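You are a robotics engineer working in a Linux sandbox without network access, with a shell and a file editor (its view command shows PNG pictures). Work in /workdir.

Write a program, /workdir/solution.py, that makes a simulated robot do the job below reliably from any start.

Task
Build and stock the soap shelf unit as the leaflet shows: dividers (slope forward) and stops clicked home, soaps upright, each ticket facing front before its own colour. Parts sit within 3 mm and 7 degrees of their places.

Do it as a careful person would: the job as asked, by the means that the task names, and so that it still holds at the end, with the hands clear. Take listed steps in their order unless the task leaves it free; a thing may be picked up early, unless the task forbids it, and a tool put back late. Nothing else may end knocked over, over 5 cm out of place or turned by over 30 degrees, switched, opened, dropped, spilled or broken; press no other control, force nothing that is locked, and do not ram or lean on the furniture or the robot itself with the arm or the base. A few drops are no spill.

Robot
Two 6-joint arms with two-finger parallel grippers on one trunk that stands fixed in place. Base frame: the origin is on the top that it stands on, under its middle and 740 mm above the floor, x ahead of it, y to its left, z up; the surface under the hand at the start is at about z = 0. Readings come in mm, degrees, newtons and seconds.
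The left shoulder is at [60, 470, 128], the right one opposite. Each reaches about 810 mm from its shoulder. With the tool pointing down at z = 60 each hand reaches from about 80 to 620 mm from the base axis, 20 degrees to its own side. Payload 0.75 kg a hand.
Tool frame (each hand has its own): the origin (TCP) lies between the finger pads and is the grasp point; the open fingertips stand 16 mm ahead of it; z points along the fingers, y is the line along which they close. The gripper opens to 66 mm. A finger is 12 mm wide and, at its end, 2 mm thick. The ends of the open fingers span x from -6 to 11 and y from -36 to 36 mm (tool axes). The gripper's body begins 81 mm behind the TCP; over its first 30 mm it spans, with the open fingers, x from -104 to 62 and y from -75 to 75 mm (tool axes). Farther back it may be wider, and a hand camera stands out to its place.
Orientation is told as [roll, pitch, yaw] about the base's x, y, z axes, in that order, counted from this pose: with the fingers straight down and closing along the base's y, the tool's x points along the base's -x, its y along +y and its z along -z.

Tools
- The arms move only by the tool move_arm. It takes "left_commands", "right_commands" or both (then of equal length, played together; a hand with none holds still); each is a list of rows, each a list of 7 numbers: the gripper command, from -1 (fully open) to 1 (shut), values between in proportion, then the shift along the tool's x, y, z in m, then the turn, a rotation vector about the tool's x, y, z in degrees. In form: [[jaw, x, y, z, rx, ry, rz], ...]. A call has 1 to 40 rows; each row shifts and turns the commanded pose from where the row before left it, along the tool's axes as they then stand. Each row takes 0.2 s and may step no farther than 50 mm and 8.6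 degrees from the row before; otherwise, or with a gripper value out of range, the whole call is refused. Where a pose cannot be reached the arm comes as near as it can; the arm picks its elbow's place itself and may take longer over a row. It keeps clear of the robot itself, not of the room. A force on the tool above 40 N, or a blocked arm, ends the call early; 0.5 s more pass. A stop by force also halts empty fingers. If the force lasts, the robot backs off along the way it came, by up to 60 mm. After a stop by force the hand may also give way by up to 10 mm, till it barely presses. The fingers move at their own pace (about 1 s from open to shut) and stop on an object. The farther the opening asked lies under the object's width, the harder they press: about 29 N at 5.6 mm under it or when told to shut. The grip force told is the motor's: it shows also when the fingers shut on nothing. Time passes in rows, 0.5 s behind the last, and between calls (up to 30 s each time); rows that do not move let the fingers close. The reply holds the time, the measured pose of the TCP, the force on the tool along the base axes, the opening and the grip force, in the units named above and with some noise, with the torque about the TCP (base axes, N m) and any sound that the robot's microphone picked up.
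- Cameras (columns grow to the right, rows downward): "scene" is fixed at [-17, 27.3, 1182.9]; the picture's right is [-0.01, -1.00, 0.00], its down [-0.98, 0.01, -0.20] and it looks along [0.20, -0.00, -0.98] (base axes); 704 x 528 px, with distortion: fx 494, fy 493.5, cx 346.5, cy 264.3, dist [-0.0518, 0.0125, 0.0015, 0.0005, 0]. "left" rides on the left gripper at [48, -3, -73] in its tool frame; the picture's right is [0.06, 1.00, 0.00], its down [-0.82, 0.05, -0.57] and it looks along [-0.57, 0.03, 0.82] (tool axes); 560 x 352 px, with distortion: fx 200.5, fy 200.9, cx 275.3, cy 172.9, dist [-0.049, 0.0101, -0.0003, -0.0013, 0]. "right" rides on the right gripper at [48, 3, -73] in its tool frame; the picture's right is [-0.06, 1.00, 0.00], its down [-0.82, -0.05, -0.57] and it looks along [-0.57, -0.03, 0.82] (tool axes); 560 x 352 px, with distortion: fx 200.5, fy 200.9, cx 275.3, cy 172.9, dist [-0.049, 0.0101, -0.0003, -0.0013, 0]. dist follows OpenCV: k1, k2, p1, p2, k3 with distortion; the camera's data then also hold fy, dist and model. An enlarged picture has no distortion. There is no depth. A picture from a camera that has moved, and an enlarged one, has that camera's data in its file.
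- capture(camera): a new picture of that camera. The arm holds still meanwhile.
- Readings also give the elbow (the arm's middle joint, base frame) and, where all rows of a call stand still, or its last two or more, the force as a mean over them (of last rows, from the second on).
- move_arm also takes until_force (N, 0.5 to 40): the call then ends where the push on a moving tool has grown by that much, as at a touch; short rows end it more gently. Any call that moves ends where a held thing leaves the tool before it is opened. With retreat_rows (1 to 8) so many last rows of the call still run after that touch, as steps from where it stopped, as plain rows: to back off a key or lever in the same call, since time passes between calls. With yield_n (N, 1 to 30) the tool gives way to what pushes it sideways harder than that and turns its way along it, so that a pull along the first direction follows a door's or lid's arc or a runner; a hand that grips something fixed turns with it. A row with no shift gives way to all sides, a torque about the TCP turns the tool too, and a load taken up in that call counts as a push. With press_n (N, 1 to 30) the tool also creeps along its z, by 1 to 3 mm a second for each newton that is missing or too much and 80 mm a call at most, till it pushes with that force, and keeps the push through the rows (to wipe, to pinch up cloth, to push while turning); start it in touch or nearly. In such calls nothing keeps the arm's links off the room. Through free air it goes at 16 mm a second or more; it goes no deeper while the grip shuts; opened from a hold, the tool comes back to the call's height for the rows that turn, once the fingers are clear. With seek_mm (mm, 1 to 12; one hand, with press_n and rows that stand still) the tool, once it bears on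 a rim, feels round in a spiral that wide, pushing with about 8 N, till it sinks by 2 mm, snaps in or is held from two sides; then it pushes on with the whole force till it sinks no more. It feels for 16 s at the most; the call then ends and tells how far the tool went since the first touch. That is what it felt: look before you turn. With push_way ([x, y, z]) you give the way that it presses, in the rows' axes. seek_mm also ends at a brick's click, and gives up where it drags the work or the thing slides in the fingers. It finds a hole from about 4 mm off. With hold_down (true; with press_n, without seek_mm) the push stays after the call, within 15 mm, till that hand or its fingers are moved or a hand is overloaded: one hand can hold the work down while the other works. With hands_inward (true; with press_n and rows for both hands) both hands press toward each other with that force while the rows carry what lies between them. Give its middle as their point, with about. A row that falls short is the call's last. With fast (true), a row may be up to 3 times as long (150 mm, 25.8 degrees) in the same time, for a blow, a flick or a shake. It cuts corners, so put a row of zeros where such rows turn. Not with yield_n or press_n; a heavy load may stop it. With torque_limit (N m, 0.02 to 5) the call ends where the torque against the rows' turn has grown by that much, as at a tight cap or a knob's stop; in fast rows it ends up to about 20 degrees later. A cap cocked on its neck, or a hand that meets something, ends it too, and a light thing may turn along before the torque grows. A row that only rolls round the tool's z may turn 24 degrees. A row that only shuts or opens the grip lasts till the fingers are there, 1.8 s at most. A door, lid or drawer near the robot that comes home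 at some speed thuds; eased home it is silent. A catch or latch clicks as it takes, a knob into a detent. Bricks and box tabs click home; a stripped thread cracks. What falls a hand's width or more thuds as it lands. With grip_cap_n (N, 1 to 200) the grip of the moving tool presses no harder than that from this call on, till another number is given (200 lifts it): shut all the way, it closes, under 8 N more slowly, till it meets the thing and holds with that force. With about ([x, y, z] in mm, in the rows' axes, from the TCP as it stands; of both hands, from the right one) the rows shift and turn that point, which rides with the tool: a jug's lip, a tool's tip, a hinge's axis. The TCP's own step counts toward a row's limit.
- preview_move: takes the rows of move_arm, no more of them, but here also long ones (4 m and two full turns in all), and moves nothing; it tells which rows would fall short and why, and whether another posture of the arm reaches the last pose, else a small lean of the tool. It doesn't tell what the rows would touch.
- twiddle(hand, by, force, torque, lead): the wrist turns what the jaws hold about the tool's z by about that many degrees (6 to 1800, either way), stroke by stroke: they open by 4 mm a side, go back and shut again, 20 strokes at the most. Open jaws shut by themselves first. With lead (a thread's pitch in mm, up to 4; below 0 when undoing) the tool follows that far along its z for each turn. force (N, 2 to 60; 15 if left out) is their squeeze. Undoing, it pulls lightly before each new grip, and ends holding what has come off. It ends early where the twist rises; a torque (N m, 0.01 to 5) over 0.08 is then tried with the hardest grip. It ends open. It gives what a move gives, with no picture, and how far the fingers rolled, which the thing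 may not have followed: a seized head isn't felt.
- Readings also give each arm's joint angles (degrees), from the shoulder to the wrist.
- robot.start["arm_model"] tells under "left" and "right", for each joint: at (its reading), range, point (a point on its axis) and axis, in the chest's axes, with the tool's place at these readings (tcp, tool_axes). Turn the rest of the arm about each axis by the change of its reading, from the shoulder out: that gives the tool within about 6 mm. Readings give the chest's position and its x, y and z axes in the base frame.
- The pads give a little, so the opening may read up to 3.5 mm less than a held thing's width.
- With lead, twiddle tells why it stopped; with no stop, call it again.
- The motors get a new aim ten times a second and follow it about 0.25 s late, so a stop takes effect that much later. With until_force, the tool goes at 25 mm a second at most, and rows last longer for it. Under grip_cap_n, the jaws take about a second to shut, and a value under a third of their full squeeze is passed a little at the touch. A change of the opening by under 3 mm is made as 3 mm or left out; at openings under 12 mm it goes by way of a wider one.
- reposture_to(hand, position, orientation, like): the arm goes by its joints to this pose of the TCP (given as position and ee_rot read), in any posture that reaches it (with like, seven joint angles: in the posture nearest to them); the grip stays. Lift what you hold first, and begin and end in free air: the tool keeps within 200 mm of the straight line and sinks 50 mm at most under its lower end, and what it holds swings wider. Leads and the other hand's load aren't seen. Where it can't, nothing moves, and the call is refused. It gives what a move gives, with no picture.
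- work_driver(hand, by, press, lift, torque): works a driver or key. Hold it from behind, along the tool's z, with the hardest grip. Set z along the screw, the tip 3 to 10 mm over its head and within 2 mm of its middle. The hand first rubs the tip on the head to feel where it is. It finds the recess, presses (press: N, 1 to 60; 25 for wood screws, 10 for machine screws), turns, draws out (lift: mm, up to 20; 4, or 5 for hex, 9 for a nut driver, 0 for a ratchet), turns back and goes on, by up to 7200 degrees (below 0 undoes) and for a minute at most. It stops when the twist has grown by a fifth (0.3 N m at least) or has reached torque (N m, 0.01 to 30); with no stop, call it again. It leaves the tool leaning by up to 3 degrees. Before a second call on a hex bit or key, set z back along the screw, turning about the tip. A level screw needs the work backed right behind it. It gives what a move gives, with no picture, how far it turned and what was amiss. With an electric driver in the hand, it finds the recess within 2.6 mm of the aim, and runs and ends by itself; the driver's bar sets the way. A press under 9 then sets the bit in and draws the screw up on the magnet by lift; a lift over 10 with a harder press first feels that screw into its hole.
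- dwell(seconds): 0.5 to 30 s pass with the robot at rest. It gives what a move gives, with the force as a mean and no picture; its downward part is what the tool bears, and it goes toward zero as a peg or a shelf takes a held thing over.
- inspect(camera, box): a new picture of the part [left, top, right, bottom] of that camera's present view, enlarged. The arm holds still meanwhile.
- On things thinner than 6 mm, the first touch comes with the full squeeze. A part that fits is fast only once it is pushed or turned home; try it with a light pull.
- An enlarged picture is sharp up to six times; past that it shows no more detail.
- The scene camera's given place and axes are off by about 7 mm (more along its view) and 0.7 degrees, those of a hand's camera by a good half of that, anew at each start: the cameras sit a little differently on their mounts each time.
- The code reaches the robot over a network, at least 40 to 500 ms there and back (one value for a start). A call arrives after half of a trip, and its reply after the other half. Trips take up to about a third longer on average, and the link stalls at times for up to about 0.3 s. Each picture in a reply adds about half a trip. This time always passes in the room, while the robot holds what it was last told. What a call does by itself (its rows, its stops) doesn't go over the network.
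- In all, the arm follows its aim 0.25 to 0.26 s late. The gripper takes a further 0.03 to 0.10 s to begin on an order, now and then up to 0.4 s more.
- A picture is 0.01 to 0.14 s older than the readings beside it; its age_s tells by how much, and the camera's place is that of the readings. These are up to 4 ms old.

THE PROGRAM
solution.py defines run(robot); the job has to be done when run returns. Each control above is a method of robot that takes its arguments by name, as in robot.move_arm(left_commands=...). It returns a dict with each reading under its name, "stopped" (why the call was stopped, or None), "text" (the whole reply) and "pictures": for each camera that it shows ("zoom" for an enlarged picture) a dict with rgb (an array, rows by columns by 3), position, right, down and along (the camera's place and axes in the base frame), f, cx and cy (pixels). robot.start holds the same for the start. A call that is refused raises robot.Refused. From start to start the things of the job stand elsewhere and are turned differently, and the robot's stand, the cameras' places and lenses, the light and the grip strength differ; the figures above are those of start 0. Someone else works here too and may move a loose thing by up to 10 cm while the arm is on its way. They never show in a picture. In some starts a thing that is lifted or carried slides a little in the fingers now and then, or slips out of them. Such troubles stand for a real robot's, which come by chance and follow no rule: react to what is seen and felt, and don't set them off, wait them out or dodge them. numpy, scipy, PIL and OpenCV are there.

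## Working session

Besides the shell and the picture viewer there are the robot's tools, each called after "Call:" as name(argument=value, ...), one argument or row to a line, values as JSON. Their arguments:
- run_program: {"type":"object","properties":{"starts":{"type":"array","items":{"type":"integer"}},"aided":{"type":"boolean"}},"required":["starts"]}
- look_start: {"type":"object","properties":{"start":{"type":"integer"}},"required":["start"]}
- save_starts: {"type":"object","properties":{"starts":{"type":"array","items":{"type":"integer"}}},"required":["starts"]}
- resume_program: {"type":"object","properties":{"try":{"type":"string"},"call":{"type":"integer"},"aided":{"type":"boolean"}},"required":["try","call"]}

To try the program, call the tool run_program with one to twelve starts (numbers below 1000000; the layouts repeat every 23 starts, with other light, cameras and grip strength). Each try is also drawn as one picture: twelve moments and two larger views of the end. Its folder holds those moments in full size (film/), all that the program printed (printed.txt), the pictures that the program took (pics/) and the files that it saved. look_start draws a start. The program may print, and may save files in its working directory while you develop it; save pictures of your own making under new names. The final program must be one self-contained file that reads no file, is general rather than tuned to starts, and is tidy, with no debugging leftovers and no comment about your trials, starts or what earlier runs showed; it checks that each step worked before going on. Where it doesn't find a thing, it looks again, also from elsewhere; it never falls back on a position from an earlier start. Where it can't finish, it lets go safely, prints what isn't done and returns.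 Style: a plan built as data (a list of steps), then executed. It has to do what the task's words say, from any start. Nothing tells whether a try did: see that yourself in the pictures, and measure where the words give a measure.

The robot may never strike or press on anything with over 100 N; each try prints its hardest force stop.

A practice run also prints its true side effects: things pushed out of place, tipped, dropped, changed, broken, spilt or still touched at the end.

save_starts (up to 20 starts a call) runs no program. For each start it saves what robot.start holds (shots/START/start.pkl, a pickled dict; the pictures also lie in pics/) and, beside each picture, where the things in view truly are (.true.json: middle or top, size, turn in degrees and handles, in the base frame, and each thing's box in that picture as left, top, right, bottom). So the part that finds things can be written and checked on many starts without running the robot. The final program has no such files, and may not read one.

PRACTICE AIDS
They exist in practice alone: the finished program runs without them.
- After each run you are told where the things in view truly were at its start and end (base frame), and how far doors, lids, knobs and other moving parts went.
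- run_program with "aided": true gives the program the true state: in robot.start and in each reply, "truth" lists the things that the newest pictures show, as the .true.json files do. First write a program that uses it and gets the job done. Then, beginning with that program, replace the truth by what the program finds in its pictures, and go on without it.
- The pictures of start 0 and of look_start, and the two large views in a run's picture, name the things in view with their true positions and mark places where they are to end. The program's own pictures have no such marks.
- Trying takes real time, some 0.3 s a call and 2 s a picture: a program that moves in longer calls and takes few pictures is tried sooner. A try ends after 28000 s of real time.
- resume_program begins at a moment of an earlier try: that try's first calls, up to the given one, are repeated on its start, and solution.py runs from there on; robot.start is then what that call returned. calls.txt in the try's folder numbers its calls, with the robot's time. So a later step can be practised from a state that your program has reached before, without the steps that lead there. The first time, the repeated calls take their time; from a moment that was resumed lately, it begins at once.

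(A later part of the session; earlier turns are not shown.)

```bash
cd /workdir && cat src/g_arm.py src/h_room.py
```

```text
# ---------------------------------------------------------------- moving one arm

WIDEST = 66.0
UP = np.array([0.0, 0.0, 1.0])


class Trouble(Exception):
    """Something did not come out as planned."""


def tool_at(position, yaw=0.0, tilt=0.0):
    """A tool frame pointing down; a tilt leans the wrist toward the hand camera's side."""
    return frame(position, turn(2, yaw) @ turn(1, -tilt) @ DOWN)


def raised(t, height):
    return shifted(t, height * UP)


class Arm:
    """One arm, led ahead of its wanted joint angles by as much as friction holds each joint back."""

    # Each joint's lead in degrees: for its way, for its way times its load, for its load, and a constant.
    LEADS = np.array([[0.14, 0, 0, 0], [0.6, 0.05, -0.15, -0.25], [0.42, 0, -0.08, 0],
                      [0.15, 0, -0.55, 0], [0.2, 0.05, -0.5, 0], [0.23, 0, 0, 0]])
    LEAD_SPREAD = np.array([[0.03, 0, 0, 0.03], [0.12, 0.02, 0.03, 0.15], [0.07, 0.01, 0.03, 0.15],
                            [0.03, 0.05, 0.15, 0.04], [0.04, 0.08, 0.15, 0.05], [0.04, 0, 0, 0.04]])
    LEAD_DRIFT = np.array([0.02, 0.06, 0.06, 0.02, 0.04, 0.02])
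    SCATTER = np.array([0.1, 0.17, 0.17, 0.12, 0.15, 0.15])
    STIFFNESS = np.array([0.75, 4.2, 5.8, 1.3, 1.3, 0.18])
    CHOICES = [np.flatnonzero([number >> joint & 1 for joint in range(6)]) for number in range(1, 64)]
    LONGEST = 598.0

    def __init__(self, robot, survey, side):
        self.robot, self.survey, self.side = robot, survey, side
        self.shoulder = survey.shoulders[side]
        self.outward = 1 if side == "left" else -1
        self.read(robot.start)
        self.aim, self.opening = self.q.copy(), WIDEST
        self.leads, self.lead_doubt = self.LEADS.copy(), np.array([np.diag(row ** 2) for row in self.LEAD_SPREAD])
        self.load = self.grip = None
        self.parked = self.aim_known = self.clicked = False

    def read(self, reply):
        self.reply = reply
        self.width = reply[self.side + "_gripper_width"]
        self.q = joints_for(self.shoulder, tool_reading(reply, self.side))

    @property
    def tool(self):
        return self.survey.tool(self.side, self.q)

    @property
    def point(self):
        """The point of the tool that matters: the foot of what it holds, or else the pads."""
        return PINCH if self.load is None else self.load.pose[:3, 3]

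    def span(self, tool):
        return np.linalg.norm(tool[:3, 3] - HAND * tool[:3, 2] - self.shoulder)

    def joints(self, tool):
        """Joint readings for a tool frame, leaned outward about the point as far as the arm's length asks."""
        pivot = frame(apply(tool, self.point))
        axis = unit(np.cross(pivot[:3, 3] - self.shoulder, UP))
        low, high, leaned = 0.0, 70.0, tool
        for _ in range(12 if self.span(tool) > self.LONGEST else 0):
            lean = (low + high) / 2
            leaned = pivot @ twist(np.r_[0, 0, 0, lean * axis]) @ inverse(pivot) @ tool
            low, high = (lean, high) if self.span(leaned) > self.LONGEST else (low, lean)
        return self.survey.joints(self.side, leaned)

    def lead_terms(self, q, way):
        load, way = gravity_torques(self.shoulder, q), np.broadcast_to(way, 6)
        return np.stack([way, way * np.abs(load), load, np.ones(6)], 1)

    def led(self, q, way):
        """The command under which the joints arrive at q, each moving its way (-1 to 1)."""
        return q + np.sum(self.leads * self.lead_terms(q, way), 1)

    def learn_leads(self, q, way):
        """Improve the leads from how far the joints came to rest off q."""
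        self.lead_doubt[:, 3, 3] += self.LEAD_DRIFT ** 2
        for joint, terms in enumerate(self.lead_terms(q, way)):
            if way[joint]:
                doubt = self.lead_doubt[joint]
                gain = doubt @ terms / (terms @ doubt @ terms + 0.2 ** 2)
                self.leads[joint] += gain * np.clip(q[joint] - self.q[joint], -0.7, 0.7)
                doubt -= np.outer(gain, terms @ doubt)

    def line(self, tools, step, start=None):
        """Joint angles along the straight ways through some tool frames."""
        path, start = [], self.tool if start is None else start
        for tool in tools:
            count = int(np.linalg.norm(tool[:3, 3] - start[:3, 3]) / step) + 1
            path += [self.joints(between(start, tool, (i + 1) / count)) for i in range(count)]
            start = tool
        return path

    def rows(self, aims):
        """The rows that take the command through these joint angles."""
        rows, last = [], self.aim
        for aim in aims:
            for count in itertools.count(1):
                tools = [chain(self.shoulder, last + (aim - last) * i / count)[0] for i in range(count + 1)]
                steps = np.array([untwist(inverse(a) @ b) for a, b in zip(tools, tools[1:])])
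                if np.linalg.norm(steps[:, :3], axis=1).max() < 40 and np.linalg.norm(steps[:, 3:], axis=1).max() < 8.4:
                    break
            jaw = 1 - 2 * self.opening / WIDEST
            rows += [[jaw, *(step[:3] / 1000).tolist(), *step[3:].tolist()] for step in steps]
            last = aim
        return rows

    def command(self, aims, **options):
        """Send the command through these joint angles; False if the robot cut the move short."""
        rows, self.parked = self.rows(aims), False
        for first in range(0, len(rows), 40):
            try:
                self.read(self.robot.move_arm(**{self.side + "_commands": rows[first:first + 40]}, **options))
            except self.robot.Refused as refusal:
                self.aim, self.aim_known = self.q.copy(), False
                raise Trouble(f"a move was refused: {refusal}") from refusal
            heard = str(self.reply.get("heard", ""))
            self.clicked = "snap" in heard or (self.clicked and "pop" not in heard)
            if self.reply["stopped"] or "out of reach" in self.reply["text"]:
                self.aim, self.aim_known = self.q.copy(), False
                self.lead_doubt[:, 3, 3] += (5 * self.LEAD_DRIFT) ** 2
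                return False
        self.aim = aims[-1]
        return True

    def follow(self, path, free=True):
        """Move through joint angles. In free air, learn the leads from where the joints come to rest."""
        aims, last, way = [], self.q, np.zeros(6)
        for q in path:
            moving = np.abs(q - last) > 0.02
            turned = np.where(moving, np.sign(q - last), way)
            if np.any((turned != way)[1:3]):
                aims.append(self.led(last, 0.8 * turned + 0.2 * way))
            last, way = q, turned
            aims.append(self.led(q, way))
        if not self.command(aims + aims[-1:] * (2 if np.abs(last - self.q).max() > 12 else 0)):
            raise Trouble(f"the {self.side} arm was stopped: {self.reply['stopped'] or 'out of reach'}")
        if free:
            self.learn_leads(last, way)

    def go(self, *tools, step=10.0, free=True):
        self.follow(self.line(tools, step), free)

    def miss(self, tool):
        """Shift of the point and turn, in the robot's axes, still wanting to a tool frame."""
        now = self.tool
        turned = Rotation.from_matrix(tool[:3, :3] @ now[:3, :3].T).as_rotvec(degrees=True)
        return np.r_[apply(tool, self.point) - apply(now, self.point), turned]

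    def slopes(self):
        """Shift of the point and turn of the tool for a degree of each joint."""
        tool, points, axes = chain(self.shoulder, self.survey.true_joints(self.side, self.q))
        return np.vstack([np.radians(np.cross(axes, apply(tool, self.point) - points)).T, axes.T])

    def correction(self, tool, slack):
        """The small move of as few joints as pays, toward a tool frame."""
        slopes, miss, best = self.slopes() / slack[:, None], self.miss(tool) / slack, (np.inf, None)
        for joints in self.CHOICES:
            step = np.zeros(6)
            step[joints] = np.linalg.lstsq(slopes[:, joints], miss, rcond=None)[0]
            cost = np.sum((slopes @ step - miss) ** 2) + np.sum((slopes[:, joints] * self.SCATTER[joints]) ** 2)
            if cost < best[0]:
                best = (cost, step)
        return self.q + best[1]

    def settle(self, tool, slack, free=True):
        """Correct until the tool is at a frame, within a slack for each shift and turn that grows with each try."""
        slack = np.array(slack, float)
        for attempt in range(10):
            if np.all(np.abs(self.miss(tool)) < slack * (1 + 0.15 * attempt)):
                break
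            self.follow([self.correction(tool, slack)], free)

    def push(self, newtons):
        """Bear straight down on what the point rests on."""
        torques = -newtons * np.degrees(self.slopes()[2]) / 1000
        self.command([self.led(self.q, np.clip(torques, -1, 1)) + torques / self.STIFFNESS] * 2)

    def set_jaw(self, opening, **options):
        """Let the arm rest where it is, and work the fingers until they stand still."""
        self.command([self.led(self.q, 0)])
        self.opening = float(np.clip(opening, 0, WIDEST))
        for _ in range(4):
            width = self.width
            self.command([self.aim] * 2, **options)
            if abs(self.width - width) < 0.4 or abs(self.width - opening) < 0.6:
                break

    def pin_aim(self):
        """Rows are steps from a command that is not told, so give the command once outright."""
        tool = chain(self.shoulder, self.aim)[0]
        angles = Rotation.from_matrix(tool[:3, :3] @ DOWN).as_euler("xyz", degrees=True)
        with contextlib.suppress(self.robot.Refused):
            self.read(self.robot.reposture_to(hand=self.side, position=tool[:3, 3].tolist(), orientation=angles.tolist()))
            self.leads[:, 3] = self.LEADS[:, 3]
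        self.aim_known = True

    def park(self):
        """Draw the hand up and in, then swing it out to its own side."""
        if not self.parked:
            rest = joints_for(self.shoulder, tool_at((300, 520 * self.outward, 260), 10 * self.outward))
            lift = self.line([raised(self.tool, max(0.0, 150 - apply(self.tool, self.point)[2]))], 25)
            self.follow(lift + [np.r_[lift[-1][0], rest[1:5], lift[-1][5]], rest], self.aim_known)
            self.parked = True
        if not self.aim_known:
            self.pin_aim()
# ---------------------------------------------------------------- what stands where

@dataclass(eq=False)
class Part:
    """A part with its holder (a fixture, a hand or the table) and its frame in the holder's."""
    shape: Shape
    holder: str
    pose: np.ndarray
    home: bool = False

    @property
    def upright(self):
        return self.pose[2, 2] > 0.9

    def is_near(self, pose):
        """Whether a frame in the holder's is about the part's own, or that turned by half."""
        middles = apply(self.pose, self.shape.middle) - apply(pose, self.shape.middle)
        return np.linalg.norm(middles) < 12 and np.abs(np.diag(self.pose[:3, :3].T @ pose[:3, :3])).min() > 0.9


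FIXTURES = {"base": BASE, "rack": RACK}
HOLDERS = ("base", "rack", "table")
HERE = np.eye(4)
BACKDROP = (block((-900, 900), (-900, 900), (300, 350), "table", edges=False), HERE)


def racked_parts():
    rows = [(DIVIDER, x, 0.0) for x in RACK_DIVIDER_XS]
    rows += [(shape, x, y) for shape, x in ((FRONT_STOP, RACK_FRONT_STOP_X), (BACK_STOP, RACK_BACK_STOP_X)) for y in LANES]
    rows += [(TICKETS[colour], 0.0, y) for colour, y in zip(("orange", "green", "pink"), LANES)]
    return [Part(shape, "rack", flat(x, y, 0, RACK_FLOOR)) for shape, x, y in rows]


def keep_outs(base, rack):
    """Room left to the other kit beside the rack, the leaflet behind the base, the camera's pole and the arms' feet."""
    def space(xs, ys, zs):
        return block(xs, ys, zs, "table", spacing=1e3)

    foot = max(190.0, apply(inverse(base) @ rack, RACK.corners)[:, 0].max() + 15)
    leaflet = wedge("table", (90, (foot + 54, foot + 250), (-230, 230)), (260, (foot + 156, foot + 250), (-230, 230)), spacing=1e3)
    return [(space((-50, 330), (112, 250), (0, 94)), rack), (space((-50, 330), (138, 700), (0, 122)), rack), (leaflet, base),
            (space((-25, 25), (-25, 25), (0, 1200)), HERE), (space((-45, 45), (-45, 45), (0, 25)), HERE)] + [
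            (space((-100, 115), (y - 55, y + 55), (0, 160)), HERE) for y in (-470, 470)]


class Room:
    """The robot's picture of the bench, kept up to date from its cameras."""

    def __init__(self, robot):
        self.robot = robot
        self.survey = Survey(robot.start)
        self.arms = {side: Arm(robot, self.survey, side) for side in SIDES}
        self.parts = racked_parts()
        self.surroundings = []

    def frame_of(self, holder):
        if holder in self.arms:
            return self.arms[holder].tool
        return self.survey.fixture(holder) if holder in FIXTURES else HERE

    def pose_of(self, part):
        return self.frame_of(part.holder) @ part.pose

    def occupant(self, holder, pose):
        return next((part for part in self.parts if part.holder == holder and distance(part.pose, pose) < 12), None)

    def spares(self, shape):
        """The parts of a shape that stand somewhere and are not yet home."""
        return [part for part in self.parts if part.shape is shape and part.holder in HOLDERS and not part.home]

    def lose(self, part):
        """Forget where a part is."""
        if part.holder in self.arms:
            self.arms[part.holder].load = None
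        self.parts.remove(part)

    def bodies_on(self, holder, without=None):
        """A holder's own body and its parts, in the holder's frame."""
        own = [(FIXTURES[holder], HERE)] if holder in FIXTURES else []
        return own + [body for part in self.parts if part.holder == holder and part is not without
                      for body in placed(part.shape, part.pose)]

    def bodies(self, holders=HOLDERS, without=None):
        return [body for holder in holders if holder in self.survey.fixtures or holder not in FIXTURES
                for body in moved(self.frame_of(holder), self.bodies_on(holder, without))]

    def obstacles(self, without=None):
        return Obstacles([(TABLE, HERE)] + self.bodies(without=without) + self.surroundings)

    def hand_screens(self, camera, without=None):
        """The fingers and what they hold, in their own camera's frame."""
        if camera not in self.arms:
            return []
        bodies = fingers(self.arms[camera].width) + self.bodies_on(camera, without)
        return moved(inverse(self.survey.mount(camera)), bodies)

    def capture(self, camera):
        picture = Picture(self.robot.capture(camera=camera)["pictures"][camera])
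        if camera in self.arms:
            self.arms[camera].q = self.survey.stance(camera, picture)[0]
        return picture

    def zoom(self, camera, picture, points, margin=6):
        """An enlarged picture of the points (camera's frame) of a wide one."""
        pixels = picture.project(points)
        low = np.clip(pixels.min(0) - margin, 0, picture.size - 24)
        high = np.clip(pixels.max(0) + margin, low + 24, picture.size)
        return Picture(self.robot.inspect(camera=camera, box=[int(v) for v in (*low, *high)])["pictures"]["zoom"])

    def zoom_on(self, camera, wide, solid, pose, margin):
        return self.zoom(camera, wide, apply(inverse(self.survey.camera(camera, wide)) @ pose, solid.corners), margin)

    def fit_fixture(self, camera, picture, name, near=None):
        """Fit a fixture with its parts, beginning where it is expected or at a frame in the room."""
        guess, doubt = self.survey.predict(camera, picture, name)
        others = self.bodies([holder for holder in HOLDERS if holder != name])
        scenery = [(TABLE, HERE)] + moved(inverse(self.frame_of(name)), others)
        start = None if near is None else inverse(self.survey.camera(camera, picture)) @ near
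        return fit_edges(picture, guess, 4 * doubt, self.bodies_on(name), scenery, self.hand_screens(camera),
                         reaches_for(picture, guess, doubt), start)

    def fit_part(self, camera, picture, part, doubt, pose=None):
        """Fit one part, expected at a frame in the room; the fit's frame is given in the room, too."""
        pose, view = self.pose_of(part) if pose is None else pose, self.survey.camera(camera, picture)
        scenery = moved(inverse(self.pose_of(part)), [(TABLE, HERE)] + self.bodies(without=part))
        guess = inverse(view) @ pose
        fit = fit_edges(picture, guess, doubt, placed(part.shape, HERE), scenery, self.hand_screens(camera, part))
        return replace(fit, pose=view @ fit.pose)

    def fit_resting(self, camera, picture, part, pose, shift, rise=1.2, lean=0.15):
        """Fit a part that may have shifted and turned on what it rests on, from a frame in the room."""
        level = inverse(pose) @ frame(apply(pose, part.shape.middle))
        return self.fit_part(camera, picture, part, carried(spread((shift, shift, rise), (lean, lean, shift)), level), pose)

    def agreement(self, camera, picture, part, pose):
        """How well a coloured part, at a frame in the room, accounts for its colour thereabouts (0 to 1)."""
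        seen, colour = inverse(self.survey.camera(camera, picture)), part.shape.material
        corners = picture.project(apply(seen @ pose, part.shape.solids[0].corners))
        margin = 0.2 * np.ptp(corners, axis=0).max()
        low, high = np.maximum(corners.min(0) - margin, 0), np.minimum(corners.max(0) + margin, picture.size - 1)
        pixels = np.stack(np.meshgrid(*np.linspace(low, high, 48).T), -1).reshape(-1, 2)
        rays, like = unit(picture.rays(pixels)), picture.sample(pixels, picture.likeness[colour])
        own, tones = cast(rays, placed(part.shape, seen @ pose))
        other, beyond = cast(rays, moved(seen, self.bodies(without=part)) + self.hand_screens(camera, part))
        inside = (own < other) & (tones // 2 == TONE_INDEX[colour] // 2)
        outside = ~inside & ((own < other) | ~np.isin(beyond // 2 * 2, [TONE_INDEX[name] for name in (colour, "wood", "unsure")]))
        return np.sum(like * inside) / (inside.sum() + np.sum(like * outside) + 20) * np.all(high > low)

    def shows(self, camera, picture, part, fit):
        """Whether a part's fit is good enough to say that it is there."""
        return fit.share > 0.4 and (part.shape.kind != "soap" or self.agreement(camera, picture, part, fit.pose) > 0.6)

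    def fit_held(self, side, picture, held):
        """Fit the part in a hand, which can slide and swivel between the pads; its frames are given in the tool."""
        arm, mount = self.arms[side], self.survey.mount(side)
        part, view, up = arm.load, self.survey.camera(side, picture), arm.tool[2, :3]
        pinch = inverse(held) @ frame(PINCH, turn(1, math.degrees(math.atan2(up[0], up[2]))))
        pose, corners = inverse(mount) @ held, part.shape.solids[0].corners
        foot = apply(pose, corners[corners[:, 2] < 1])
        if np.any(cast(unit(foot), moved(inverse(view), self.bodies()))[0] < np.linalg.norm(foot, axis=1)):
            return Fit(held, np.zeros((6, 6)))
        scenery = moved(inverse(view @ pose), [(TABLE, HERE)] + self.bodies())
        screens = moved(inverse(mount), fingers(arm.width, FINGER if part.shape.kind == "soap" else FINGER_SEEN[:1]))

        def fit_within(guess, doubt):
            return fit_edges(picture, guess, carried(doubt, pinch), placed(part.shape, HERE), scenery, screens)

        pose = fit_within(pose, spread((0.05, 0.7, 0.05), (0.3, 0.05, 0.6))).pose
        kept, slid = (fit_within(pose, spread((1.5, 0.15, 4), (0.1, 2.5, 0.1)) * scale) for scale in (0.03, 1))
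        fit = slid if slid.proof > max(kept.proof + 0.2, 0.55) else kept
        return replace(fit, pose=mount @ fit.pose)

    def fit_fingers(self, side, wide):
        """Learn how the camera sits on the hand from the fingertips."""
        model, mount = fingers(self.arms[side].width, FINGER_SEEN), self.survey.mount(side)
        tips = np.concatenate([apply(pose, solid.corners[solid.corners[:, 2] > 0]) for solid, pose in model])
        picture = self.zoom(side, wide, apply(inverse(mount), tips), 40)
        guess, doubt = self.survey.predict(side, picture, "fingers")
        fits = [fit_edges(picture, guess, doubt, model, [BACKDROP], [], (24, 16, 10, 6, 4, 3, 2, 2), guess @ frame((x, y, 0)))
                for x, y in ((0, 0), (4, 0), (-4, 0), (0, 4), (0, -4))]
        fit = max(fits, key=lambda fit: fit.seen)
        if fit.share > 0.6:
            self.survey.add(side, picture, "fingers", fit)
        return fit

    def look(self, side, name):
        """The frame of a fixture (or the table) as this hand's camera sees it now, and the picture."""
        picture = self.capture(side)
        if name not in FIXTURES:
            return HERE, picture
        fit = self.fit_fixture(side, picture, name)
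        if fit.share < 0.33:
            raise Trouble(f"the {name} is not where it was")
        self.survey.add(side, picture, name, fit)
        return self.survey.camera(side, picture) @ fit.pose, picture

    def first_look(self, side):
        """Find the base in the picture of a hand camera that is still far off; its lanes look alike."""
        picture = self.capture(side)
        self.fit_fingers(side, picture)
        base = self.survey.fixture("base")
        _, match = find_base(picture, inverse(base) @ self.survey.camera(side, picture), Grid((-140, -180), (140, 180), 2),
                             np.arange(-12, 13, 2), 70, self.hand_screens(side))
        fits = [self.fit_fixture(side, picture, "base", base @ match @ flat(0, y)) for y in LANES]
        fit = max(fits, key=lambda fit: fit.share * fit.seen ** 0.25)
        if fit.share < 0.55:
            raise Trouble(f"the {side} hand's camera does not find the base")
        self.survey.add(side, picture, "base", fit)

    def confirm_fixture(self, camera, wide, name, pose=None):
        """Whether a closer look shows a fixture where it is thought to be, or else about at a new frame."""
        state = self.survey.state()
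        if pose is None:
            self.survey.loosen(name, 2.0, 0.5)
        else:
            self.survey.set_fixture(name, pose)
        picture = self.zoom_on(camera, wide, FIXTURES[name], self.frame_of(name), 14)
        fit = self.fit_fixture(camera, picture, name)
        if fit.share > 0.4:
            self.survey.add(camera, picture, name, fit)
        else:
            self.survey.restore(state)
        return fit.share > 0.4

    def find_fixture(self, camera, name):
        """Whether a new picture shows a fixture: where it was, where its pattern is, or not far from where it was."""
        wide, known = self.capture(camera), name in self.survey.fixtures
        view = self.survey.camera(camera, wide)
        if not (known and self.confirm_fixture(camera, wide, name)):
            _, pose = (find_base(wide, view, BENCH, np.arange(-20, 21, 2), screens=self.hand_screens(camera))
                       if name == "base" else find_rack(wide, view))
            if not any(self.confirm_fixture(camera, wide, name, each) for each in [pose] + known * [self.frame_of(name)]):
                return False
        if self.survey.fixtures == set(FIXTURES):
            self.surroundings = keep_outs(self.frame_of("base"), self.frame_of("rack"))
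        return True

    def open_table(self, camera, picture):
        """The pixels in which loose things can be on the table."""
        view, (width, height) = self.survey.camera(camera, picture), picture.size
        rays = picture.rays(np.dstack(np.meshgrid(np.arange(0.0, width, 4), np.arange(0.0, height, 4)))) @ view[:3, :3].T
        points = view[:3, 3] + rays * ((40 - view[2, 3]) / np.minimum(rays[..., 2:], -1e-3))
        free = (np.abs(points[..., 0] - 260) < 340) & (points[..., 1] > -680)
        free &= apply(inverse(self.frame_of("rack")), points)[..., 1] < 100
        free = cv2.resize(free.astype(np.float32), (width, height))
        for solid, pose in self.bodies((*FIXTURES, *SIDES)):
            if apply(inverse(view) @ pose, solid.corners)[:, 2].min() > 20:
                free *= 1 - filled(outline(picture, inverse(view) @ pose, solid), picture.size)
        return free

    def soap_among(self, camera, wide, shape, guesses):
        """The soap that a closer look shows at one of some frames, if any. One that stands is likelier."""
        picture, best = self.zoom_on(camera, wide, shape.solids[0], guesses[0], 50) if camera == "scene" else wide, (0.9, None)
        for guess in guesses:
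            part = Part(shape, "table", guess)
            fit = self.fit_resting(camera, picture, part, guess, 8, rise=3)
            part.pose = slid_on_level(guess, fit.pose, shape.middle)
            score = self.agreement(camera, picture, part, fit.pose) + fit.share / 2 + 0.05 * part.upright
            best = max(best, (score, part), key=lambda scored: scored[0])
        return best[1]

    def find_soaps(self, camera):
        """Bring the soaps on the table up to date from a new picture."""
        wide = self.capture(camera)
        view, free = self.survey.camera(camera, wide), self.open_table(camera, wide)
        for colour, shape in SOAPS.items():
            unseen, new = [part for part in self.parts if part.shape is shape and part.holder == "table"], []
            for guesses in soap_patches(wide, view, wide.likeness[colour] * free, shape):
                same = [part for part in unseen if any(map(part.is_near, guesses))]
                if same:
                    unseen.remove(same[0])
                else:
                    new.append(self.soap_among(camera, wide, shape, guesses))
            for part in filter(None, new):
                if sum(other.shape is shape for other in self.parts) >= 2 and unseen:
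                    self.parts.remove(unseen.pop(int(np.argmin([distance(part.pose, other.pose) for other in unseen]))))
                self.parts.append(part)
```

```bash
cd /workdir && cat src/i_planning.py src/j_handling.py
```

```text
# ---------------------------------------------------------------- choosing hands, grips and ways

@dataclass(frozen=True, eq=False)
class Grip:
    """A way to hold a part by its top: the width held, how far down, the openings before and after, the squeeze."""
    yaw: float
    width: float
    depth: float
    approach: float
    release: float
    newtons: float
    cost: float
    tool: np.ndarray = None

    def holds(self, width):
        return max(self.width - 4, 0.7) < width < self.width + 2


@dataclass(frozen=True, eq=False)
class Place:
    """Where a part is to stand. It comes in by the points of its way (x, z) and is lined up at the second;
    where it is held up, it is tried at further offsets (x, y)."""
    holder: str
    pose: np.ndarray
    way: tuple
    offsets: tuple


@dataclass(frozen=True, eq=False)
class Hop:
    part: Part
    side: str
    grip: Grip
    place: Place
    half_turns: int
    cost: float

    @property
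    def goal(self):
        return self.place.pose @ flat(0, 0, 180 * self.half_turns)


def spot_of(place):
    return (place.holder, *np.round(place.pose[:2, 3]))


TILTS = (-32, -24, -16, -10, -5, 0, 5, 10, 16, 24, 32, 40)
RIGHTING_TILTS = (-55, -45, 50, 60, 70)
ONTO_TABLE = ((0, 40), (0, 16), (0, 0)), ((0, 0),)


@functools.cache
def grips_for(shape):
    """Grips on a part's top: across a plate's faces, or either way across a soap, which is squeezed gently.
    The steep grips near a soap's middle serve both while it lies and when it has been stood up."""
    if shape.kind == "soap":
        wide, narrow = Grip(0, shape.length, 17, WIDEST, shape.length + 5, 11, 0), Grip(90, shape.thickness, 17, 48, shape.thickness + 7, 11, 0.6)
        shallow = replace(wide, depth=6, approach=61, release=shape.length + 3, cost=2)
        kinds = [*itertools.product((wide, shallow, narrow), TILTS),
                 *itertools.product((replace(kind, depth=33, release=kind.approach, cost=12) for kind in (wide, narrow)), RIGHTING_TILTS)]
    else:
        kinds = itertools.product([Grip(90, shape.thickness, 22 if shape is DIVIDER else 14, 16, 13, 200, 0)], TILTS)
    # Leaned away from its camera, the hand sees no side of what it holds.
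    return [replace(kind, tool=tool_at((shape.height - kind.depth) * UP, kind.yaw + about, tilt) @ frame(-PINCH),
                    cost=kind.cost + (tilt / 16) ** 2 + min(max(-tilt, 0) / 5, 3) * (0.9 if shape.kind == "soap" else 0.3))
            for kind, tilt in kinds for about in (0, 180)]


def posture_cost(arm, tool, rise, firm):
    """How ill a tool frame, and the same one raised, suits an arm; inf beyond its reach. A stretched arm pushes askew."""
    span = max(arm.span(tool) + 4, arm.span(raised(tool, rise)))
    if span > arm.LONGEST:
        return np.inf
    q = arm.survey.joints(arm.side, tool)
    spare = min(np.min(q - JOINT_LOW), np.min(JOINT_HIGH - q), q[4] - 20)
    stretch = (max(span - 570, 0) / 25) ** 2 + firm * (max(arm.span(tool) - 545, 0) / 11) ** 2
    return np.inf if spare < 6 else stretch + max(25 - spare, 0) / 15 + (q[5] / 150) ** 2


def crowding_cost(obstacles, tool, opening):
    """How near the hand comes to other things; inf where it would do more than brush them with a fingertip."""
    tips = obstacles.clearance(moved(tool, fingers(opening, FINGER[:1])), 5.0)
    rest = obstacles.clearance(moved(tool, fingers(opening, FINGER[1:])), 12.0) - 4
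    body = obstacles.clearance([(solid, tool) for solid in HAND_BODY], 24.0) - 8
    return np.inf if min(tips + 3, rest, body) < 0 else 4 * (1 - min(tips / 5, tips, rest / 8, body / 16)) ** 2


class Planner:
    """Chooses the next carry toward a place: straight there, or to a halt from which it can be gripped anew."""

    RELAY = 7.0

    def __init__(self, room):
        self.room = room
        self.mishaps = collections.Counter()

    def costs(self, part, pose, rise, taking, firm=False):
        """The cost of each hand and grip that a part is or could be in, while it stands at a frame in the room."""
        obstacles, costs = self.room.obstacles(part), {}
        holds = itertools.product(SIDES, grips_for(part.shape))
        for side, grip in [(part.holder, self.room.arms[part.holder].grip)] if part.holder in SIDES else holds:
            cost = posture_cost(self.room.arms[side], pose @ grip.tool, rise, firm)
            if cost < np.inf:
                cost += crowding_cost(obstacles, pose @ grip.tool, grip.approach if taking else grip.release)
            if cost < np.inf:
                costs[side, grip] = cost + grip.cost / 2
        return costs

    def arrivals(self, part, place, firm=False):
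        """The costs at a place, for each way round that the part may go there."""
        pose = self.room.frame_of(place.holder) @ place.pose
        return [self.costs(part, pose @ flat(0, 0, 180 * half_turns), place.way[1][1], False, firm)
                for half_turns in range(2 if part.shape.kind == "soap" else 1)]

    def best_hop(self, part, place, departures, arrivals):
        hops = [Hop(part, *key, place, half_turns, departures[key] + cost + 3 * (self.mishaps[part, key[0]] + self.mishaps[key]))
                for half_turns, costs in enumerate(arrivals) for key, cost in costs.items() if key in departures]
        return min(hops, key=lambda hop: hop.cost, default=None)

    def free_spots(self, part):
        """The best few spots of the table, between the arms, on which a part has room."""
        obstacles, worth = Obstacles(self.room.bodies(without=part) + self.room.surroundings), {}
        for x, y in itertools.product(range(110, 260, 25), range(-330, 121, 30)):
            room = obstacles.clearance(placed(part.shape, flat(x, y)), 45.0)
            if room > 14:
                worth[x, y] = room - abs(y) / 6 - abs(x - 150) / 10
        spots = []
        for spot in sorted(worth, key=worth.get, reverse=True):
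            if len(spots) < 5 and all(math.dist(spot, other) > 45 for other in spots):
                spots.append(spot)
        return spots

    def halts_for(self, part, slots):
        """Where a part can be gripped anew: a plate in a free slot, a soap on the table."""
        if part.shape.kind != "soap":
            return slots
        return [Place("table", flat(*spot, yaw), *ONTO_TABLE) for spot in self.free_spots(part) for yaw in (0, 90)]

    def next_hop(self, parts, place, halts):
        """The first carry of the cheapest way to bring one of the parts to a place."""
        departures = {part: self.costs(part, self.room.pose_of(part), 15, True) for part in parts}
        arrivals = {part: self.arrivals(part, place, part.shape.clicks) for part in parts}
        hops = [self.best_hop(part, place, departures[part], arrivals[part]) for part in parts if part.upright]
        if min((hop.cost for hop in hops if hop), default=np.inf) > self.RELAY:
            for part in parts:
                for halt in self.halts_for(part, halts):
                    first = self.best_hop(part, halt, departures[part], self.arrivals(part, halt))
                    if first:
                        onward = self.costs(part, self.room.frame_of(halt.holder) @ halt.pose, 15, True)
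                        second = self.best_hop(part, place, onward, arrivals[part])
                        hops.append(second and replace(first, cost=first.cost + second.cost + self.RELAY))
        if not any(hops):
            raise Trouble("no hand reaches both the part and its place")
        return min(filter(None, hops), key=lambda hop: hop.cost)

    def onward_hop(self, arm, place, halts):
        """The best carry for a part already in a hand, if any: to its place, or else to a halt."""
        part, hops = arm.load, []
        for each in [place] + self.halts_for(part, halts):
            arrivals = self.arrivals(part, each, each is place and part.shape.clicks)
            surplus = self.RELAY * (each is not place) + 5 * self.mishaps[part, spot_of(each)]
            hops.append(self.best_hop(part, each, {(arm.side, arm.grip): surplus}, arrivals))
        return min(filter(None, hops), key=lambda hop: hop.cost, default=None)

    def route(self, arm, goal):
        """Joint angles up, across as low as is clear of everything, and down to a tool frame."""
        obstacles, start = self.room.obstacles(), arm.tool
        bodies = hand(max(arm.width, arm.opening)) + self.room.bodies_on(arm.side)
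        heights = [apply(tool, arm.point)[2] for tool in (start, goal)]
        best = (-np.inf, None)
        lowest = min(heights) if distance(start, goal) < 80 else max(min(heights), SOAPS["green"].height + 20)
        for level in np.arange(lowest, max(*heights, 220) + 30, 15):
            up, over = (raised(tool, max(level - height, 0)) for tool, height in zip((start, goal), heights))
            a, b = arm.joints(up), arm.joints(over)
            count = int(max(distance(up, over) / 15, np.abs(b - a).max() / 8)) + 1
            room = 18.0
            for q in np.linspace(a, b, count + 1):
                tool = self.room.survey.tool(arm.side, q)
                room = min(obstacles.clearance(moved(tool, bodies), room), apply(tool, arm.point)[2] - 10)
                if room <= best[0]:
                    break
            if room > best[0] + 1:
                best = (room, arm.line([up], 20) + [a, b, b] + arm.line([goal], 25, over))
            if best[0] >= 17:
                break
        return best[1]
# ---------------------------------------------------------------- taking and putting

def squared(held, width_axis):
    """A held part's frame in the tool, with the faces that the fingers press on set true between them."""
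    across = held[:3, width_axis] * np.sign(held[1, width_axis])
    true = twist(np.r_[0, 0, 0, np.degrees(np.cross(across, (0, 1, 0)))])
    held = frame(PINCH) @ true @ frame(-PINCH) @ held
    return shifted(held, (0, -held[1, 3], 0))


class Handler:
    """Moves the hands about and picks parts up, looking before each grip."""

    VIEWS = ((0, 70, 140, -80, 10), (-20, 80, 125, 0, 0), (-30, 70, 125, -45, 20))
    LOOKOUTS = (("right", 130, -60), ("right", 130, -280), ("right", 300, -400), ("right", 300, -170), ("left", 290, 40), ("left", 110, 170))
    AT_GRIP = (0.9, 0.9, 1.6, 1.3, 1.3, 0.8)

    def __init__(self, room, planner):
        self.room, self.planner = room, planner

    def park(self):
        for arm in self.room.arms.values():
            arm.park()

    def travel(self, arm, goal):
        for other in self.room.arms.values():
            if other is not arm or not arm.aim_known:
                other.park()
        arm.follow(self.planner.route(arm, goal))

    def cameras(self):
        """Cameras to search with in turn: the scene camera over the clear bench, then both from each lookout of a hand."""
        self.park()
        yield "scene"
        for side, x, y in self.LOOKOUTS:
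            self.travel(self.room.arms[side], tool_at((x, y, 230)))
            yield from (side, "scene")

    def calibrate(self, arm):
        """Learn how an arm and its camera truly stand from a few views of the base."""
        for number, (x, y, z, yaw, tilt) in enumerate(self.VIEWS):
            self.travel(arm, tool_at(self.room.frame_of("base")[:3, 3] + (x, y * arm.outward, z), yaw * arm.outward, tilt))
            if number == 0:
                self.room.first_look(arm.side)
            else:
                self.room.look(arm.side, "base")

    def locate(self, arm, part, doubt):
        """A resting part's frame as the hand's camera sees it; a soap may be off by some mm of doubt."""
        holder, picture = self.room.look(arm.side, part.holder)
        if part.shape.kind != "soap":
            return holder @ part.pose
        fit = self.room.fit_resting(arm.side, picture, part, holder @ part.pose, doubt)
        if not self.room.shows(arm.side, picture, part, fit):
            self.room.lose(part)
            raise Trouble("a soap is not where it was")
        part.pose = slid_on_level(part.pose, inverse(holder) @ fit.pose, part.shape.middle)
        return raised(holder @ part.pose, (fit.pose - holder @ part.pose)[2, 3])

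    def seek(self, hop, haunts):
        """Look whether a lost part stands in one of the fixtures' places between which it was carried."""
        arm, part = self.room.arms[hop.side], hop.part
        for name, pose in haunts:
            if name in FIXTURES and not self.room.occupant(name, pose):
                part.holder, part.pose, part.home = name, pose, False
                self.travel(arm, raised(self.room.pose_of(part) @ hop.grip.tool, hop.grip.depth + 40))
                holder, picture = self.room.look(arm.side, name)
                slack = (4, 4, 4) if part.shape.kind == "soap" else (0.5, 2, 1)
                fit = self.room.fit_resting(arm.side, picture, part, holder @ pose, *slack)
                if self.room.shows(arm.side, picture, part, fit):
                    part.pose = inverse(holder) @ fit.pose if part.shape.kind == "soap" else pose
                    self.room.parts.append(part)
                    return

    def lay_down(self, arm):
        """Lower a part that cannot be stood anywhere onto the table, as it hangs, and let go of it."""
        part, obstacles = arm.load, self.room.obstacles()
        corners = apply(self.room.pose_of(part), part.shape.solids[0].corners)
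        lowest = np.r_[corners[:, :2].mean(0), corners[:, 2].min() - 1]
        tool = min((shifted(arm.tool, np.r_[spot, 0] - lowest) for spot in self.planner.free_spots(part)),
                   key=lambda tool: posture_cost(arm, tool, 40, False) + crowding_cost(obstacles, tool, WIDEST))
        self.travel(arm, raised(tool, 40))
        with contextlib.suppress(Trouble):
            arm.go(tool, step=5, free=False)
        arm.set_jaw(arm.width + 12)
        self.room.lose(part)
        arm.go(raised(arm.tool, 60), free=False)

    def take(self, hop):
        arm, part, grip = self.room.arms[hop.side], hop.part, hop.grip
        above = grip.depth + 12
        arm.opening = grip.approach
        self.travel(arm, raised(self.room.pose_of(part) @ grip.tool, above + 16))
        tool = self.locate(arm, part, 6 if part.holder == "table" else 2) @ grip.tool
        arm.go(raised(tool, above))
        tool = self.locate(arm, part, 2.5) @ grip.tool
        arm.settle(raised(tool, above), (1.5, 1.5, 3, 1.5, 1.5, 1.5))
        arm.go(tool, step=8)
        pose = self.locate(arm, part, 1)
        arm.settle(pose @ grip.tool, self.AT_GRIP)
        tool = arm.tool
        arm.set_jaw(0, grip_cap_n=grip.newtons)
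        if not grip.holds(arm.width):
            self.room.lose(part)
            raise Trouble(f"the fingers missed a {part.shape.kind}")
        if part.holder in FIXTURES:
            self.room.survey.loosen(part.holder, *((1.5, 0.5) if part.holder == "rack" else (0.3, 0.15)))
        part.holder, part.home, arm.load, arm.grip = arm.side, False, part, grip
        part.pose = squared(inverse(tool) @ pose, int(grip.width == part.shape.length))
        arm.go(raised(tool, 8), raised(tool, 18), step=6, free=False)
        self.check_grip(arm)

    def check_grip(self, arm):
        """Make sure that the part is still held."""
        part = arm.load
        if not arm.grip.holds(arm.width):
            self.room.lose(part)
            raise Trouble(f"a {part.shape.kind} slipped out")

    def check_seat(self, arm, wide):
        """See how the part sits in the fingers. If it has swivelled far, the carry has to be planned anew."""
        self.check_grip(arm)
        part, mount = arm.load, self.room.survey.mount(arm.side)
        picture = self.room.zoom(arm.side, wide, apply(inverse(mount) @ part.pose, part.shape.solids[0].corners), 22)
        fit = self.room.fit_held(arm.side, picture, part.pose)
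        if fit.proof > 0.5:
            part.pose = fit.pose
        elif part.shape.kind == "soap":
            swivelled = {angle: frame(PINCH, turn(1, angle)) @ frame(-PINCH) @ part.pose for angle in range(-72, 73, 4)}
            scores = {angle: self.room.agreement(arm.side, wide, part, arm.tool @ held) for angle, held in swivelled.items()}
            if max(scores.values()) > scores[0] + 0.08:
                part.pose = self.room.fit_held(arm.side, wide, swivelled[max(scores, key=scores.get)]).pose
        if np.linalg.norm(untwist(arm.grip.tool @ part.pose)[3:]) > 10:
            arm.grip = replace(arm.grip, tool=inverse(part.pose))
            raise Trouble(f"a {part.shape.kind} has swivelled in the fingers")


class Placing:
    """One go at standing a held part in a place."""

    PUSHES = (12, 18, 24, 29, 34)
    AT_GATE = (1.1, 1.1, 2.5, 1.0, 1.0, 0.7)
    AT_REST = (1.0, 0.8, 1.6, 1.5, 1.5, 1.5)

    def __init__(self, handler, hop, final):
        self.handler, self.room, self.final = handler, handler.room, final
        self.arm, self.part, self.place = self.room.arms[hop.side], hop.part, hop.place
        self.goal, self.about = hop.goal, flat(0, 0, 180 * hop.half_turns)
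        self.holder, self.offset = self.room.frame_of(hop.place.holder), (0, 0)

    def tool(self, x, z):
        """The tool's frame with the part at a point of its way."""
        return self.holder @ self.place.pose @ flat(*self.offset) @ frame((x, 0, z)) @ self.about @ inverse(self.part.pose)

    def height(self):
        return -self.arm.miss(self.tool(0, 0))[2]

    def look(self):
        self.handler.check_grip(self.arm)
        self.holder, picture = self.room.look(self.arm.side, self.place.holder)
        return picture

    def feel_to(self, x, z):
        """Make a move that something may hold up."""
        with contextlib.suppress(Trouble):
            self.arm.go(self.tool(x, z), step=5, free=False)
        if not self.arm.clicked:
            self.handler.check_grip(self.arm)

    def feel_top(self):
        """Touch the fixture beside the slot, to learn how far the plate stands out of the fingers."""
        top = FIXTURES[self.place.holder].corners[:, 2].max() - self.place.pose[2, 3]
        self.offset = (-7 if self.part.shape is BACK_STOP else 7, 0)
        self.arm.go(self.tool(*self.place.way[1]))
        self.feel_to(0, top - 2)
        self.arm.push(5)
        slide = self.height() - top
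        self.part.pose = self.part.pose @ frame((0, 0, -slide))
        self.feel_to(*self.place.way[1])

    def seat_plate(self):
        """Enter the slot; a plate that has to click is pushed, harder each time, until it does."""
        arm, click = self.arm, self.final and self.part.shape.clicks
        self.feel_to(*self.place.way[-1])
        if self.height() > 3.5 or self.final:
            arm.push(5)
        for newtons in self.PUSHES if click else ():
            if arm.clicked or not -4 < self.height() < 5.5:
                break
            arm.push(newtons)
        entered = self.height() < 3.5
        arm.push(0)
        return arm.clicked or (entered and not click)

    def lower_soap(self):
        """Go down stage by stage, as long as nothing holds the soap up."""
        for x, z in self.place.way[2:]:
            self.feel_to(x, z)
            self.look()
            if self.height() > z + 4.5:
                return False
        self.offset = (0, 0)
        self.arm.settle(self.tool(*self.place.way[-1]), self.AT_REST, free=False)
        return self.height() < 6

    def lead_in(self):
        start, gate = self.place.way[:2]
        soap = self.part.shape.kind == "soap"
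        self.handler.travel(self.arm, self.tool(*start))
        self.arm.clicked = False
        for number, offset in enumerate(self.place.offsets):
            self.handler.check_seat(self.arm, self.look())
            self.arm.go(self.tool(*start), self.tool(*gate))
            self.handler.check_seat(self.arm, self.look())
            if number % 4 == 1 and not soap:
                self.feel_top()
            self.offset = offset
            self.arm.settle(self.tool(*gate), self.AT_GATE)
            if self.lower_soap() if soap else self.seat_plate():
                return
            self.feel_to(*gate)
            self.arm.go(self.tool(*start))
        raise Trouble(f"a {self.part.shape.kind} does not go into its place")

    def carry_out(self):
        """Stand the part in its place and let go. Unless it has clicked, see that it stays there."""
        arm, part = self.arm, self.part
        self.lead_in()
        arm.set_jaw(arm.grip.release)
        part.holder, part.pose, part.home, arm.load = self.place.holder, self.goal, arm.clicked or self.final, None
        if part.holder in FIXTURES:
            self.room.survey.loosen(part.holder, 0.3, 0.15)
        tool = arm.tool
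        arm.go(raised(tool, 14), raised(tool, arm.grip.depth + 22), step=8, free=False)
        if part.shape.kind == "soap":
            self.handler.locate(arm, part, 2)
        elif not arm.clicked:
            holder, picture = self.room.look(arm.side, part.holder)
            if not self.room.shows(arm.side, picture, part, self.room.fit_resting(arm.side, picture, part, holder @ part.pose, 0.5, 1, 1)):
                self.room.lose(part)
                raise Trouble(f"a {part.shape.kind} does not stand in its slot")
```

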